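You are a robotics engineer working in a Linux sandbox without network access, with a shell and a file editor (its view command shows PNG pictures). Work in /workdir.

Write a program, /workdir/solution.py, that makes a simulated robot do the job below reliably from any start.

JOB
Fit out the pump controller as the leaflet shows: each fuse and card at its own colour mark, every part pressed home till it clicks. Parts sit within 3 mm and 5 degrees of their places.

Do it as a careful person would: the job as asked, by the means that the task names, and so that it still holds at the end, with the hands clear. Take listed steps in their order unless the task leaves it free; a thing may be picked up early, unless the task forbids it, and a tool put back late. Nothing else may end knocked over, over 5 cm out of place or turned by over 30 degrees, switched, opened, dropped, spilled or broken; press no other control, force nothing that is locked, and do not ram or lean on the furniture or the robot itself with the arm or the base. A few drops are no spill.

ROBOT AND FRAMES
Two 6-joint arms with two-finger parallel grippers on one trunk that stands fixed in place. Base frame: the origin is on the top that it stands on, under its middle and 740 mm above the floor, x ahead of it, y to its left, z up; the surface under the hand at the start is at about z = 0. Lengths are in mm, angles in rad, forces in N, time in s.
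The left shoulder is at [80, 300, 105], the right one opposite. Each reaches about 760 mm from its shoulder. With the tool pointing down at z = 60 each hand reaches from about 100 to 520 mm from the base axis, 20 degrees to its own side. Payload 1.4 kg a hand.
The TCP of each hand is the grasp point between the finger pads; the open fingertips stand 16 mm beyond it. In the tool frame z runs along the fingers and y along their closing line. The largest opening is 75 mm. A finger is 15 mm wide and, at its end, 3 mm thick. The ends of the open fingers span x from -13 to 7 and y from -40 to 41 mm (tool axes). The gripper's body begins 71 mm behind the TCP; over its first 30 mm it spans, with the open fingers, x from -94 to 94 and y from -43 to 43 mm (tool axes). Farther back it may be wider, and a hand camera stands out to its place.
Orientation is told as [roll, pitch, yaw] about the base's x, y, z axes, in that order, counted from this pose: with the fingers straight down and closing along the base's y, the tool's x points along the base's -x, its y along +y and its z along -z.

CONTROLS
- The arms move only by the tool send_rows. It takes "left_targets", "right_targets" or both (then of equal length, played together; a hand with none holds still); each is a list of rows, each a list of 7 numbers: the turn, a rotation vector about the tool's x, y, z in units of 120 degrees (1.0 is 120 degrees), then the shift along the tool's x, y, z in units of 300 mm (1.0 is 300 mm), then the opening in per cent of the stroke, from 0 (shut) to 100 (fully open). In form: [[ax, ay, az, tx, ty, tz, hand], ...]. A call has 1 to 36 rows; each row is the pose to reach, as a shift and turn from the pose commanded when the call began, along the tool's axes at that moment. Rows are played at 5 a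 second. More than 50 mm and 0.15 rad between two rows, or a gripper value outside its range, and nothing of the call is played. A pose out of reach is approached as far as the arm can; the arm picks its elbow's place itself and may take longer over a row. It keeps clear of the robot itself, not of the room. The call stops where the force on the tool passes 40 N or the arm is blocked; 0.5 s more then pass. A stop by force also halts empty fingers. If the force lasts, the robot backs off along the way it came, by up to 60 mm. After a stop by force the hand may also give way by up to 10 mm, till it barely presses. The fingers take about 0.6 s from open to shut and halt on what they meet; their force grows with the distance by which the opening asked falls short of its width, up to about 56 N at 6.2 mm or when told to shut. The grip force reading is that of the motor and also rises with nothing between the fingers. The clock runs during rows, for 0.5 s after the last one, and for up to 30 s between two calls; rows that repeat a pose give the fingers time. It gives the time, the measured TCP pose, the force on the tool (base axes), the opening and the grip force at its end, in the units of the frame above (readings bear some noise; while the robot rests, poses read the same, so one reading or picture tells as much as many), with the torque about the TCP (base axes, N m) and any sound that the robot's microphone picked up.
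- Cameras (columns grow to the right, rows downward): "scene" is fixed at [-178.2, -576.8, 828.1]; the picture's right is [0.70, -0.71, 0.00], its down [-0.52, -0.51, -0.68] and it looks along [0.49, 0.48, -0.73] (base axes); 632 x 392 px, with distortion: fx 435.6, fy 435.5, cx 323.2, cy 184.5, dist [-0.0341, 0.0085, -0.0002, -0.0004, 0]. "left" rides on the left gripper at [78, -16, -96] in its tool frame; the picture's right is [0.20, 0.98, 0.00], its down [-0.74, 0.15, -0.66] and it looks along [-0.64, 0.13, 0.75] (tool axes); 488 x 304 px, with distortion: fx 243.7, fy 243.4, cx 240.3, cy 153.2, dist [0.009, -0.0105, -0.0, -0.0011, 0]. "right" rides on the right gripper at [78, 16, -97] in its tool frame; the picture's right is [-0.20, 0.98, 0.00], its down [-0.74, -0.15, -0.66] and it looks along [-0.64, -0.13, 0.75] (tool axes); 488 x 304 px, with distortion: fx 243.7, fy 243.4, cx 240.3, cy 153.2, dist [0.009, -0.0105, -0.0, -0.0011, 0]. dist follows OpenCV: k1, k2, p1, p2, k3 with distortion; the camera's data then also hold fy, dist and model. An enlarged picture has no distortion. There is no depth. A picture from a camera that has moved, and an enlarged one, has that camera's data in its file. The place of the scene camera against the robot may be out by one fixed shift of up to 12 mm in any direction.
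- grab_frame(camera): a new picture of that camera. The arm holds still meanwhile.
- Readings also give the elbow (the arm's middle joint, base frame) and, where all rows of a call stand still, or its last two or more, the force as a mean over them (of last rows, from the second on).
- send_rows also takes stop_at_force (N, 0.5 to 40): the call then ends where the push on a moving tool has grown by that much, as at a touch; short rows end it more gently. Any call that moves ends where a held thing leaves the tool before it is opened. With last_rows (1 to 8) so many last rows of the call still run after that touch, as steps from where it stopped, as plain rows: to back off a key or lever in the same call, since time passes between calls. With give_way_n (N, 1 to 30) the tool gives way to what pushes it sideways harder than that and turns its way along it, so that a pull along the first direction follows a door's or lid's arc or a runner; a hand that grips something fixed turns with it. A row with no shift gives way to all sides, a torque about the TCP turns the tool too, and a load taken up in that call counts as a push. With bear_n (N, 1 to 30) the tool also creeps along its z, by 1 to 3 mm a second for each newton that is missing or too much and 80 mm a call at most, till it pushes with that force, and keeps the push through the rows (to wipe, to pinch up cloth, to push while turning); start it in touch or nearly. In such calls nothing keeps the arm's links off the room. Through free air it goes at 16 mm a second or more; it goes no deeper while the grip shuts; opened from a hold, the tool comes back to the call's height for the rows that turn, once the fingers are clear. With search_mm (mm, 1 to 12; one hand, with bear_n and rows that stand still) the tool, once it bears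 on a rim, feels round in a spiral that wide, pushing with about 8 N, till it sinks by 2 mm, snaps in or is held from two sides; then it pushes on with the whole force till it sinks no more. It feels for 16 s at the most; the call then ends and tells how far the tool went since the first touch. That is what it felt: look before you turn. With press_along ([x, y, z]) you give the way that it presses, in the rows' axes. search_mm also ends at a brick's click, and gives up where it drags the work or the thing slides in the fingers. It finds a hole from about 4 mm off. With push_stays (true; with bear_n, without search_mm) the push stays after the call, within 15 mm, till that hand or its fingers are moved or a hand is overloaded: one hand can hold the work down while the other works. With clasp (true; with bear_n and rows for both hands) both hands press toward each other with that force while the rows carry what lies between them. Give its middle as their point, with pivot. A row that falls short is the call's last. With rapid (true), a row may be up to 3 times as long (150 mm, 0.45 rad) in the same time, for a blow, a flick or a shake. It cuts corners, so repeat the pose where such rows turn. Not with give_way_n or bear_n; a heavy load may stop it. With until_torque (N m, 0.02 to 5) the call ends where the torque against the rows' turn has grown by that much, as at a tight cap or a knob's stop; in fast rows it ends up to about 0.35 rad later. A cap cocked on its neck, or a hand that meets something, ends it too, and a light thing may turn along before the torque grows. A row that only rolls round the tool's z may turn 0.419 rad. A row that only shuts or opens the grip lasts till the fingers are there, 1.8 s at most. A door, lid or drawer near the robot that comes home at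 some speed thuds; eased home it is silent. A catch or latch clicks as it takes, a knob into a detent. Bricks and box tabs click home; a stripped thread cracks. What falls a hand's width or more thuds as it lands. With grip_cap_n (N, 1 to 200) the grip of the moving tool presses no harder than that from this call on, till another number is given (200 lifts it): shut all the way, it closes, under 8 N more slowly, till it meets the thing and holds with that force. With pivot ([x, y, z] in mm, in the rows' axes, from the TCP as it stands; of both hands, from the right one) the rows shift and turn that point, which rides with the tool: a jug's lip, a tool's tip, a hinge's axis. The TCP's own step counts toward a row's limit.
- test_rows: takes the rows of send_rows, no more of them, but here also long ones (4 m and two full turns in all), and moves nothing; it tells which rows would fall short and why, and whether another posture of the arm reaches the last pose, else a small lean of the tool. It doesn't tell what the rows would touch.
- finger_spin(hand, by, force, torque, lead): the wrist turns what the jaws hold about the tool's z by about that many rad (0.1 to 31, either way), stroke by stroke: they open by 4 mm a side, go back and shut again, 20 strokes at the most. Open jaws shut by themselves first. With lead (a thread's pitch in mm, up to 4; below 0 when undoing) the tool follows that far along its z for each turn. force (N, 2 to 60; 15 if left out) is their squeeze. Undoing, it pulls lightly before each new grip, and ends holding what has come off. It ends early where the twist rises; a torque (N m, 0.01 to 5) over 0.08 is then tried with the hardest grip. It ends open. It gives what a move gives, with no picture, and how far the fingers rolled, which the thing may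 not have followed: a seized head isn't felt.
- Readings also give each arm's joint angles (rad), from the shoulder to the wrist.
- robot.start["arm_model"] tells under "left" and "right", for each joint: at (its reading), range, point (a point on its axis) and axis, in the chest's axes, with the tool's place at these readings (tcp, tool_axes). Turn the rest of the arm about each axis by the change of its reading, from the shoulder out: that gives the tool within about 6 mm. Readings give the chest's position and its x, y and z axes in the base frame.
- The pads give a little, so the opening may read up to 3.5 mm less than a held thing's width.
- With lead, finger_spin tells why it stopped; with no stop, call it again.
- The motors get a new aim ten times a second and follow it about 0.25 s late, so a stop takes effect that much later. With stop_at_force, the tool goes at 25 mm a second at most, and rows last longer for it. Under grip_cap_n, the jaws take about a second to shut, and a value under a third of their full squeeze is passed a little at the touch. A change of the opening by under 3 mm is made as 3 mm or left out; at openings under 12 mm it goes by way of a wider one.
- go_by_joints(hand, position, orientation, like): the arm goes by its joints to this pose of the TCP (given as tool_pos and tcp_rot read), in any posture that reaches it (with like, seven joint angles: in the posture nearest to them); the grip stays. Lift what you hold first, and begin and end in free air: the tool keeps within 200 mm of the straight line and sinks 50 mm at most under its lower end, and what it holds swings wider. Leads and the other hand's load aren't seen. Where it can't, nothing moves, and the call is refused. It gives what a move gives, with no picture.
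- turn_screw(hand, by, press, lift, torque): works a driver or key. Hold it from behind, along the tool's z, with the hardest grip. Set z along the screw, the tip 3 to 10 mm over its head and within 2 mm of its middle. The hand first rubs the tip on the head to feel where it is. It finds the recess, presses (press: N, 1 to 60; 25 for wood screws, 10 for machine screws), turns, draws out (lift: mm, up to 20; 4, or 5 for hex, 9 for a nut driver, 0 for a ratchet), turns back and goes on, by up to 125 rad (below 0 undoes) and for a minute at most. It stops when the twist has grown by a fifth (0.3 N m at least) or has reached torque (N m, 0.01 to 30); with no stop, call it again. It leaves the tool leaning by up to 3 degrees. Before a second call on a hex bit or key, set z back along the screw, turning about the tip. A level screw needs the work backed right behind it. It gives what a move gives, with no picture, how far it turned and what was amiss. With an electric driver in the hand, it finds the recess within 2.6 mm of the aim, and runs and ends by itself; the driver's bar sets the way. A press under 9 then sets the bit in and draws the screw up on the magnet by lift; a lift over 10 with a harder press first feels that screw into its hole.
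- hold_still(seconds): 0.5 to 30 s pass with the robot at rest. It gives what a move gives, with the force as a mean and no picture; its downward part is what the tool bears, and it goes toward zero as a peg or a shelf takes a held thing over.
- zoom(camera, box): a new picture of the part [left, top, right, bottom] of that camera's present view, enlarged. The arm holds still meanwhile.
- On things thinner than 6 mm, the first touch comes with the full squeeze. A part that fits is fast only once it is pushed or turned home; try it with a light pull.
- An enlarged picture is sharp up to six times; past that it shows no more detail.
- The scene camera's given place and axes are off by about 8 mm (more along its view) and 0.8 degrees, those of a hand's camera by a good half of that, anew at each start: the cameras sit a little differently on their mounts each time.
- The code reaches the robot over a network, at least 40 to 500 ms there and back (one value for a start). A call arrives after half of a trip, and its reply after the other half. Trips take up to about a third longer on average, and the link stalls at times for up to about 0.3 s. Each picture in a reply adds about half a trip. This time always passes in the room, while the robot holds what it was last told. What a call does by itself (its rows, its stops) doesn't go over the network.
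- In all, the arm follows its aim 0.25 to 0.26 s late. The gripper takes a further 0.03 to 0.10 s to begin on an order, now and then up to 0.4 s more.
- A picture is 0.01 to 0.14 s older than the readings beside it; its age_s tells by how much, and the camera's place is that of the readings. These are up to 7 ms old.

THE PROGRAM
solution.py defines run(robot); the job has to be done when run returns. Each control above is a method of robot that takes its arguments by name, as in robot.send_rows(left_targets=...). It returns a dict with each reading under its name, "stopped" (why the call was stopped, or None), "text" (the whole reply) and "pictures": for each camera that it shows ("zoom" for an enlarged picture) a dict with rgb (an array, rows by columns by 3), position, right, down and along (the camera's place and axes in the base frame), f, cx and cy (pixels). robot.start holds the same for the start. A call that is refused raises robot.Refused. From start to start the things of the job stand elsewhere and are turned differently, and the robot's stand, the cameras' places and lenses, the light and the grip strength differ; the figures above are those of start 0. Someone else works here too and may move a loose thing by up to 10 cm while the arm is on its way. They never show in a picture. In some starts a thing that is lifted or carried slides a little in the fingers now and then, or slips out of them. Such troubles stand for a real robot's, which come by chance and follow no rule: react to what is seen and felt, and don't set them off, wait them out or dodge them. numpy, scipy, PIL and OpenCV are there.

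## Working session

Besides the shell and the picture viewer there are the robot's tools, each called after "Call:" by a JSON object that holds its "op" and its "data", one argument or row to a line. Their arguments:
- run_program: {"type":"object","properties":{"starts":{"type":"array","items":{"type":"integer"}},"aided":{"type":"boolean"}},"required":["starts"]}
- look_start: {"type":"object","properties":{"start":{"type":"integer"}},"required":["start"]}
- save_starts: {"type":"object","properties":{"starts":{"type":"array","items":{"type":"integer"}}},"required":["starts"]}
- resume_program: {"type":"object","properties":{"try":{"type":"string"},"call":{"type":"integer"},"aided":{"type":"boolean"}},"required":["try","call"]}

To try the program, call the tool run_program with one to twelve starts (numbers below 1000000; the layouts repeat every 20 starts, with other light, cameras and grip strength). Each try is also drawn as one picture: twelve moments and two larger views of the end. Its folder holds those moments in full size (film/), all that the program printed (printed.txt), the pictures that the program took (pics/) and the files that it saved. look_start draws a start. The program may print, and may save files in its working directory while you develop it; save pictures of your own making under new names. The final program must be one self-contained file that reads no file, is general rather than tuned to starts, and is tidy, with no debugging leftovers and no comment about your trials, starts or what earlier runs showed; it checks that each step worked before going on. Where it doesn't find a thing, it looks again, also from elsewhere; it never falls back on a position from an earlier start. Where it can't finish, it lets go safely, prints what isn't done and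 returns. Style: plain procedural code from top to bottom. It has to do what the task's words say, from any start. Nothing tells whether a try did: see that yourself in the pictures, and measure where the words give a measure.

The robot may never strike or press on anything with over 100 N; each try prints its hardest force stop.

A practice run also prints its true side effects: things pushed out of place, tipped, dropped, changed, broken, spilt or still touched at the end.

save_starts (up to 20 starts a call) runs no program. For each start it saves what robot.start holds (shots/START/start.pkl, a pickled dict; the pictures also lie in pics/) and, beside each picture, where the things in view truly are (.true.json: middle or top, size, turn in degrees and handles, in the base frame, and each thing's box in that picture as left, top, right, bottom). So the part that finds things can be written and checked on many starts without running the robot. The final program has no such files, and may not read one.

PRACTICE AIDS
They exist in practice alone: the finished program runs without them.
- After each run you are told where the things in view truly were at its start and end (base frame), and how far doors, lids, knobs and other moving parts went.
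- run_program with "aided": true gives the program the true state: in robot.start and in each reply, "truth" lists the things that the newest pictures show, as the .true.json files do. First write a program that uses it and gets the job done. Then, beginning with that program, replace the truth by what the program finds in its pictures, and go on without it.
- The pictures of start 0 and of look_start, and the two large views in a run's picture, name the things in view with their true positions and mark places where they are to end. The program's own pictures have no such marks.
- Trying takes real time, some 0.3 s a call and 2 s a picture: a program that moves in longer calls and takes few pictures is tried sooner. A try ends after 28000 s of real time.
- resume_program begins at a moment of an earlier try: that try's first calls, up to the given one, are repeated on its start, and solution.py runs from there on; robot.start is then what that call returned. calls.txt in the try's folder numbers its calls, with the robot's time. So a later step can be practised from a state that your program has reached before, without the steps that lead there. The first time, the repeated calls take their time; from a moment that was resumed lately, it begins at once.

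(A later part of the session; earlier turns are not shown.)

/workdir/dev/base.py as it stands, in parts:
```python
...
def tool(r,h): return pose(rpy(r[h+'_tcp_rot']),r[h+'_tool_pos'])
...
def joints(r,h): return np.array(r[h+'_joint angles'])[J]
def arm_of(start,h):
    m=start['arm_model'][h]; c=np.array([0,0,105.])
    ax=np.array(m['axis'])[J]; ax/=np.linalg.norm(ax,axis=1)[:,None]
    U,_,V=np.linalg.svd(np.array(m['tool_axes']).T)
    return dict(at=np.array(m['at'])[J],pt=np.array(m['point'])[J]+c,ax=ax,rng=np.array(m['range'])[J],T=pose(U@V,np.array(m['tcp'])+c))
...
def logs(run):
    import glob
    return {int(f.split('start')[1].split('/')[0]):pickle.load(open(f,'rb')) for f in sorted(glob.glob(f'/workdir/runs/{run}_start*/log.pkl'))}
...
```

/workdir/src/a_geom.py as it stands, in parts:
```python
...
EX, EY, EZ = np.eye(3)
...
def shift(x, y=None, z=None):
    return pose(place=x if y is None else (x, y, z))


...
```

View /workdir/v/a.png

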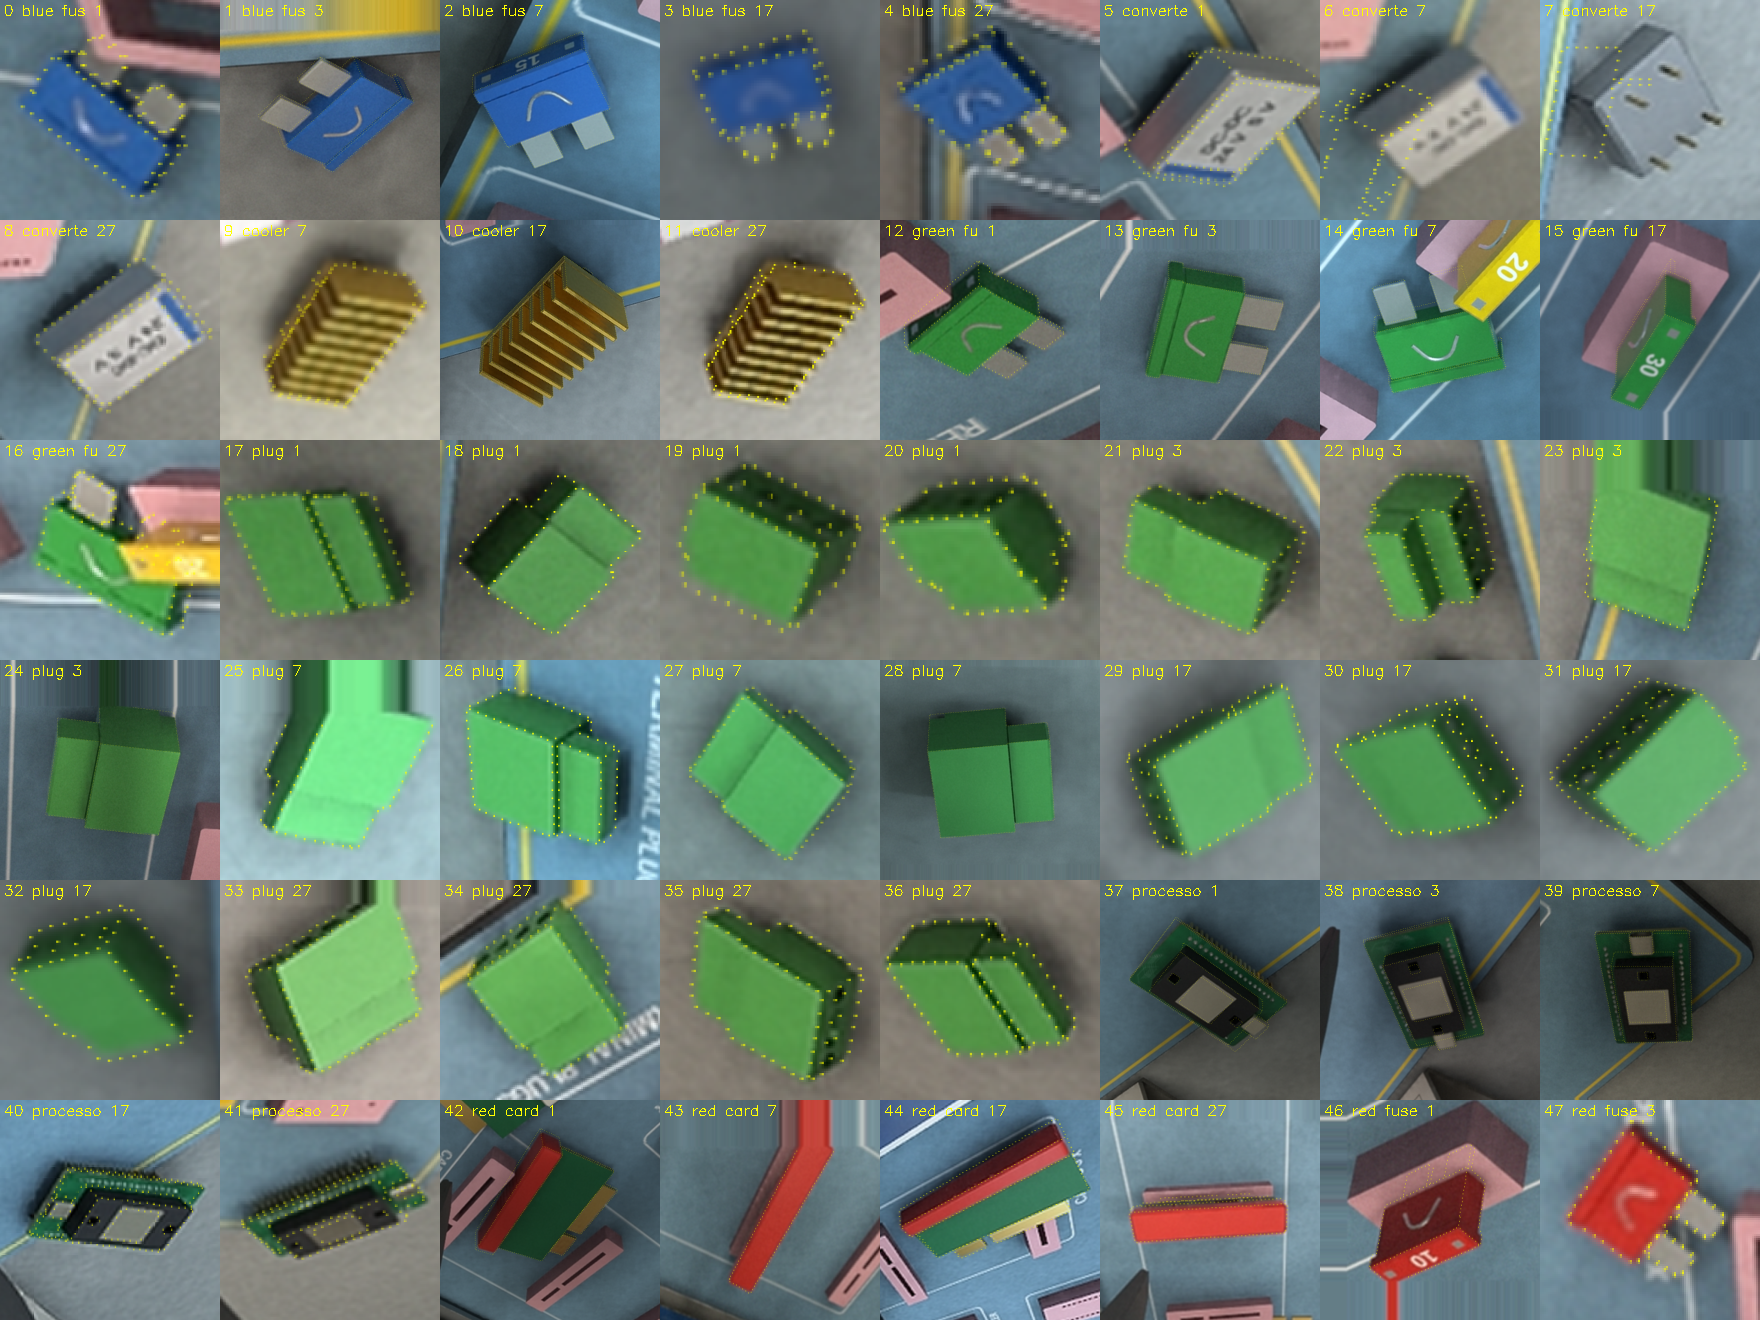

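View /workdir/v/b.png

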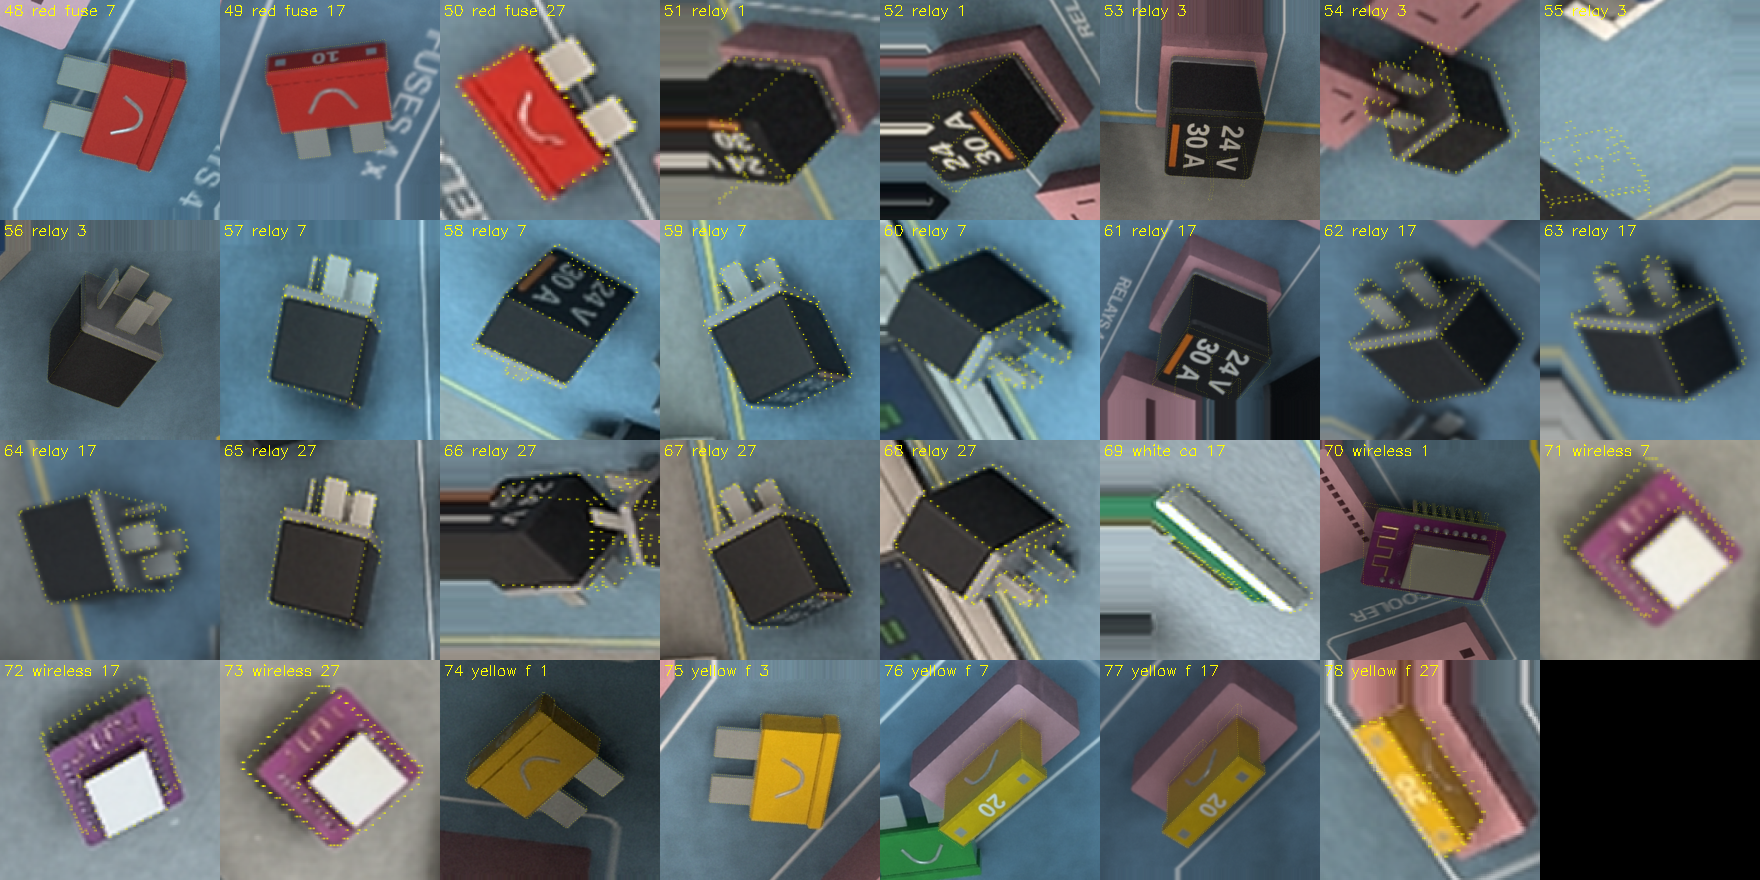

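```bash
cd /workdir; cat > src/f_arm.py <<'E'
# ---------------------------------------------------------------- the arm's kinematics
# Joint angles here: bearing, shoulder, elbow and wrist pitch, wrist swing and roll; all zero for an arm stretched ahead.

SIDES = {"left": 1, "right": -1}
SHOULDER_OUT, SHOULDER_UP, UPPER_ARM, FOREARM, WRIST = 20.0, 105.0, 264.0, 252.2, 74.1
WRIST_IN_TOOL = np.array([-44.0, 0, -166.2])
TIP = np.array([0, 0, 16.0])


def spun(axis, angle):
    R = np.zeros(np.shape(angle) + (3, 3))
    a, b = (axis + 1) % 3, (axis + 2) % 3
    R[..., axis, axis] = 1
    R[..., a, a] = R[..., b, b] = np.cos(angle)
    R[..., b, a], R[..., a, b] = np.sin(angle), -np.sin(angle)
    return R


def linkage(q):
    """Points on the joints, their axes and the tool's pose, from the arm's foot. Takes one posture or many."""
    q = np.moveaxis(q, -1, 0)
    plane = spun(2, q[0])
    upper, fore, link = (plane @ spun(1, pitch) for pitch in np.cumsum(q[1:4], 0))
    shoulder = plane @ (SHOULDER_OUT, 0, SHOULDER_UP)
    elbow = shoulder + UPPER_ARM * upper[..., 0]
    wrist = elbow + FOREARM * fore[..., 0]
    centre = wrist + WRIST * link[..., 0]
    T = np.zeros(q.shape[1:] + (4, 4))
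    T[..., :3, :3] = link @ spun(1, np.pi / 2) @ spun(0, q[4]) @ spun(2, q[5])
    T[..., :3, 3], T[..., 3, 3] = centre - T[..., :3, :3] @ WRIST_IN_TOOL, 1
    axes = plane[..., 2], plane[..., 1], plane[..., 1], plane[..., 1], -link[..., 2], T[..., :3, 2]
    return np.stack([shoulder * EZ, shoulder, elbow, wrist, centre, centre], -2), np.stack(axes, -2), T


def forward(q):
    return linkage(q)[2]


def backward(T):
    """The joint angles for tool poses, elbow up; out of reach, the elbow comes out straight."""
    centre = T[..., :3, 3] + T[..., :3, :3] @ WRIST_IN_TOOL
    bearing = np.arctan2(centre[..., 1], centre[..., 0])
    R = spun(2, -bearing) @ T[..., :3, :3]
    pitch = np.arctan2(-R[..., 2, 2], R[..., 0, 2])
    pitch += 2 * np.pi * (pitch < -2)
    R = spun(1, -pitch - np.pi / 2) @ R
    out = np.hypot(centre[..., 0], centre[..., 1]) - WRIST * np.cos(pitch) - SHOULDER_OUT
    up = centre[..., 2] + WRIST * np.sin(pitch) - SHOULDER_UP
    elbow = np.arccos(np.clip((out ** 2 + up ** 2 - UPPER_ARM ** 2 - FOREARM ** 2) / (2 * UPPER_ARM * FOREARM), -1, 1))
    shoulder = -np.arctan2(up, out) - np.arctan2(FOREARM * np.sin(elbow), UPPER_ARM + FOREARM * np.cos(elbow))
    shoulder -= 2 * np.pi * (shoulder > 1)
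    swing, roll = np.arctan2(-R[..., 1, 2], R[..., 2, 2]), np.arctan2(-R[..., 0, 1], R[..., 0, 0])
    return np.stack([bearing, shoulder, elbow, pitch - shoulder - elbow, swing, roll], -1)


def gravity_torques(q):
    """The torques (N m) that the weights of the wrist and the hand put on the joints."""
    points, axes, T = linkage(q)
    masses = (((points[..., 1, :] + points[..., 2, :]) / 2, 1.0, 2), ((points[..., 2, :] + points[..., 3, :]) / 2, 0.8, 3),
              (points[..., 4, :], 0.75, 4), (T[..., :3, :] @ (-40, 0, -85, 1), 0.7, 6))
    return sum((np.cross(place[..., None, :] - points, -9.81e-3 * mass * EZ) * axes).sum(-1) * (np.arange(6) < moved_by)
               for place, mass, moved_by in masses)
E
cd dev; cat > t.py <<'E'
from vis import *
from base import arm_of
exec(open('../src/f_arm.py').read())
L=logs('008')
for s,d in L.items():
  for h in SIDES:
    a=arm_of(d['start'],h); F=shift(-60,-300*SIDES[h],0); q=backward(F@a['T']); sg=np.sign((linkage(q)[1]*a['ax']).sum(1))
    if s==7: print(h,q,sg,np.sort(q[:,None]+sg[:,None]*(a['rng']-a['at'][:,None])).T,np.abs(forward(q)-F@a['T']).max())
    E=[e for e in d['log'] if e['name']=='send_rows' and h+'_targets' in e['args']]
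    qr=np.array([backward(F@tool(e['r'],h)) for e in E]); qc=np.array([backward(F@e['cmd'][h]) for e in E]); qj=np.array([q+sg*(joints(e['r'],h)-a['at']) for e in E])
    print(s,h,'vs joint readings mrad',(qr-qj).mean(0)*1e3,(qr-qj).std(0)*1e3)
    err=(qr-qc)[1:]*1e3; dq=np.diff(qc,axis=0); n=np.array([len(e['args'][h+'_targets']) for e in E])[1:]; tau=gravity_torques(qr)[1:]
    for j in range(6):
        m=np.abs(dq[:,j])>.02; A=np.c_[np.ones(len(dq)),np.sign(dq[:,j]),dq[:,j]/n*10,tau[:,j]][m]; c=np.linalg.lstsq(A,err[m,j],rcond=None)[0]
        if s!=17: print('   ',j,c,'sd %.2f -> %.2f'%(err[m,j].std(),(err[m,j]-A@c).std()))
e=[e for e in L[7]['log'] if e['name']=='send_rows' and 'left_targets' in e['args']][-17:]
for x in e: print(len(x['args']['left_targets']),x['r']['time_s'],(backward(shift(-60,-300,0)@tool(x['r'],'left'))-backward(shift(-60,-300,0)@x['cmd']['left']))*1e3,backward(shift(-60,-300,0)@x['cmd']['left'])*1e3)
E
python t.py
```

```text
17 left vs joint readings mrad [ 0.12 -0.03 -0.4   0.03 -0.07  0.05] [0.73 1.21 1.32 1.08 0.74 1.04]
17 right vs joint readings mrad [-0.   -0.15  0.11 -0.14 -0.03 -0.04] [0.82 0.82 0.93 0.87 1.01 0.96]
27 left vs joint readings mrad [-0.01 -0.05  0.2  -0.24 -0.09 -0.14] [0.74 0.79 1.02 1.04 0.87 0.91]
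    0 [ 0.67 -2.31  1.41  0.  ] sd 2.70 -> 1.92
    1 [-8.05 -3.89 -4.21  1.05] sd 5.74 -> 3.22
    2 [-21.66  -2.34  -1.17   5.17] sd 5.66 -> 4.69
    3 [-1.09 -1.2   1.12 -0.23] sd 3.63 -> 3.51
    4 [-0.27 -1.9  -2.63  4.27] sd 3.49 -> 1.58
    5 [ 0.6  -4.96  1.08 54.16] sd 4.61 -> 2.46
27 right vs joint readings mrad [ 0.01 -0.16  0.56 -0.34  0.02 -0.1 ] [0.76 1.05 0.94 0.92 0.84 0.72]
    0 [ 0.59 -2.16  0.4   0.  ] sd 4.08 -> 3.57
    1 [-3.66 -3.46 -0.49  0.89] sd 5.41 -> 4.30
    2 [ 6.91 -3.58 -0.9  -1.54] sd 6.32 -> 4.88
    3 [ 1.05 -1.56 -3.26  0.27] sd 5.75 -> 5.06
    4 [-0.24 -3.29 -0.06 -4.62] sd 3.74 -> 2.03
    5 [-0.23 -2.48  0.44 17.76] sd 3.95 -> 3.31
left [-0.01 -1.12  1.09  1.63  0.   -0.01] [-1.  1.  1.  1. -1. -1.] [[-3.02 -3.11 -0.21 -1.3  -1.54 -2.06]
 [ 2.58  0.49  2.81  1.78  1.54  2.06]] 8.526512829121202e-14
7 left vs joint readings mrad [ 0.12  0.04  0.23 -0.12 -0.15  0.3 ] [0.64 0.97 1.19 1.04 0.88 0.82]
    0 [ 0.49 -3.12  4.99  0.  ] sd 2.83 -> 1.89
    1 [ 4.57 -2.97 -3.92 -0.81] sd 6.11 -> 3.03
    2 [11.16 -3.57 -1.69 -1.86] sd 6.88 -> 5.33
    3 [-1.9  -1.89  0.54 -0.42] sd 4.44 -> 4.10
    4 [ 0.32 -3.27  1.43  4.05] sd 3.79 -> 2.23
    5 [  0.78  -2.09  -0.21 175.96] sd 3.83 -> 2.97
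right [ 0.01 -1.11  1.04  1.66 -0.    0.01] [1. 1. 1. 1. 1. 1.] [[-2.58 -3.11 -0.21 -1.3  -1.54 -2.06]
 [ 3.02  0.49  2.81  1.78  1.54  2.06]] 5.684341886080802e-14
7 right vs joint readings mrad [-0.22  0.03 -0.03  0.24 -0.22 -0.08] [0.69 1.   1.21 1.03 0.79 0.92]
    0 [-0.43 -3.23  2.08  0.  ] sd 3.39 -> 2.47
    1 [ 0.19 -3.76 -1.05  0.05] sd 5.75 -> 4.11
    2 [-10.16  -3.68  -1.64   2.67] sd 5.85 -> 4.10
    3 [-1.49 -1.61 -1.19 -2.74] sd 4.37 -> 3.88
    4 [-0.3  -2.46  2.95  2.8 ] sd 3.27 -> 2.59
    5 [ -0.36  -2.6    0.15 235.49] sd 4.50 -> 3.29
8 199.7 [-3.4  -2.79  7.66 -8.14 -8.06  1.39] [ -296.3  -1572.28  1649.61  1423.6    205.98   756.56]
7 201.9 [  2.23 -12.06  16.58 -10.1    5.11   4.22] [ -583.86 -1200.48  1170.1   1479.39   -21.74  -328.22]
7 204.2 [-0.41  1.52  0.89 -4.45 -4.02  1.52] [ -309.36 -1398.06  1396.1   1642.86   189.68  -833.84]
17 208.5 [ 3.26 -7.46  9.54 -3.64 -0.12  0.64] [ -322.13 -1140.94  1009.73  1621.47   306.07  1251.53]
1 209.5 [ 0.69 -3.65  8.32 -2.76  0.7   0.79] [ -309.22 -1139.41  1000.17  1664.3    324.59  1321.74]
1 210.6 [3.42 2.33 1.87 0.77 3.76 8.79] [ -347.21 -1151.72  1051.81  1580.3    282.51  1215.5 ]
16 214.8 [-3.7   2.8  -0.42 -0.77  2.91  1.27] [ -257.9  -1390.51  1503.21  1513.14   114.75  -663.93]
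4 216.4 [-3.2   0.9  -7.6   8.8   1.98 -5.12] [ -769.83 -1265.15  1353.59  1389.86  -308.51 -1307.17]
6 218.4 [-2.34  2.1  -2.37  0.04 -2.82 -0.34] [ -707.22 -1430.26  1533.93  1467.13    -0.    -707.22]
4 219.9 [-1.21  2.29 -2.74  0.78 -4.99 -1.22] [ -707.22 -1430.26  1533.93  1467.13    -0.    -707.22]
1 220.9 [-1.21  2.29 -2.74  0.78 -4.99 -1.22] [ -707.22 -1430.26  1533.93  1467.13    -0.    -707.22]
4 222.6 [ 0.77  1.05 -1.6   1.85 -1.52 -1.23] [ -707.22 -1430.26  1533.93  1467.13    -0.    -707.22]
1 223.6 [ 0.77  1.05 -1.6   1.85 -1.52 -1.23] [ -707.22 -1430.26  1533.93  1467.13    -0.    -707.22]
4 225.2 [ 1.12  0.78 -1.34  3.38 -0.22 -0.87] [ -707.22 -1430.26  1533.93  1467.13    -0.    -707.22]
1 226.4 [ 1.09  1.32 -1.95  3.46 -0.22 -0.91] [ -707.22 -1430.26  1533.93  1467.13    -0.    -707.22]
4 228.1 [ 1.35  1.3  -1.76  4.69 -0.33 -0.65] [ -707.22 -1430.26  1533.93  1467.13    -0.    -707.22]
5 229.9 [ 2.46 12.05 -8.87  0.78 -4.27  2.46] [ -210.51 -1691.72  1599.49  1663.03    -0.    -210.51]
```

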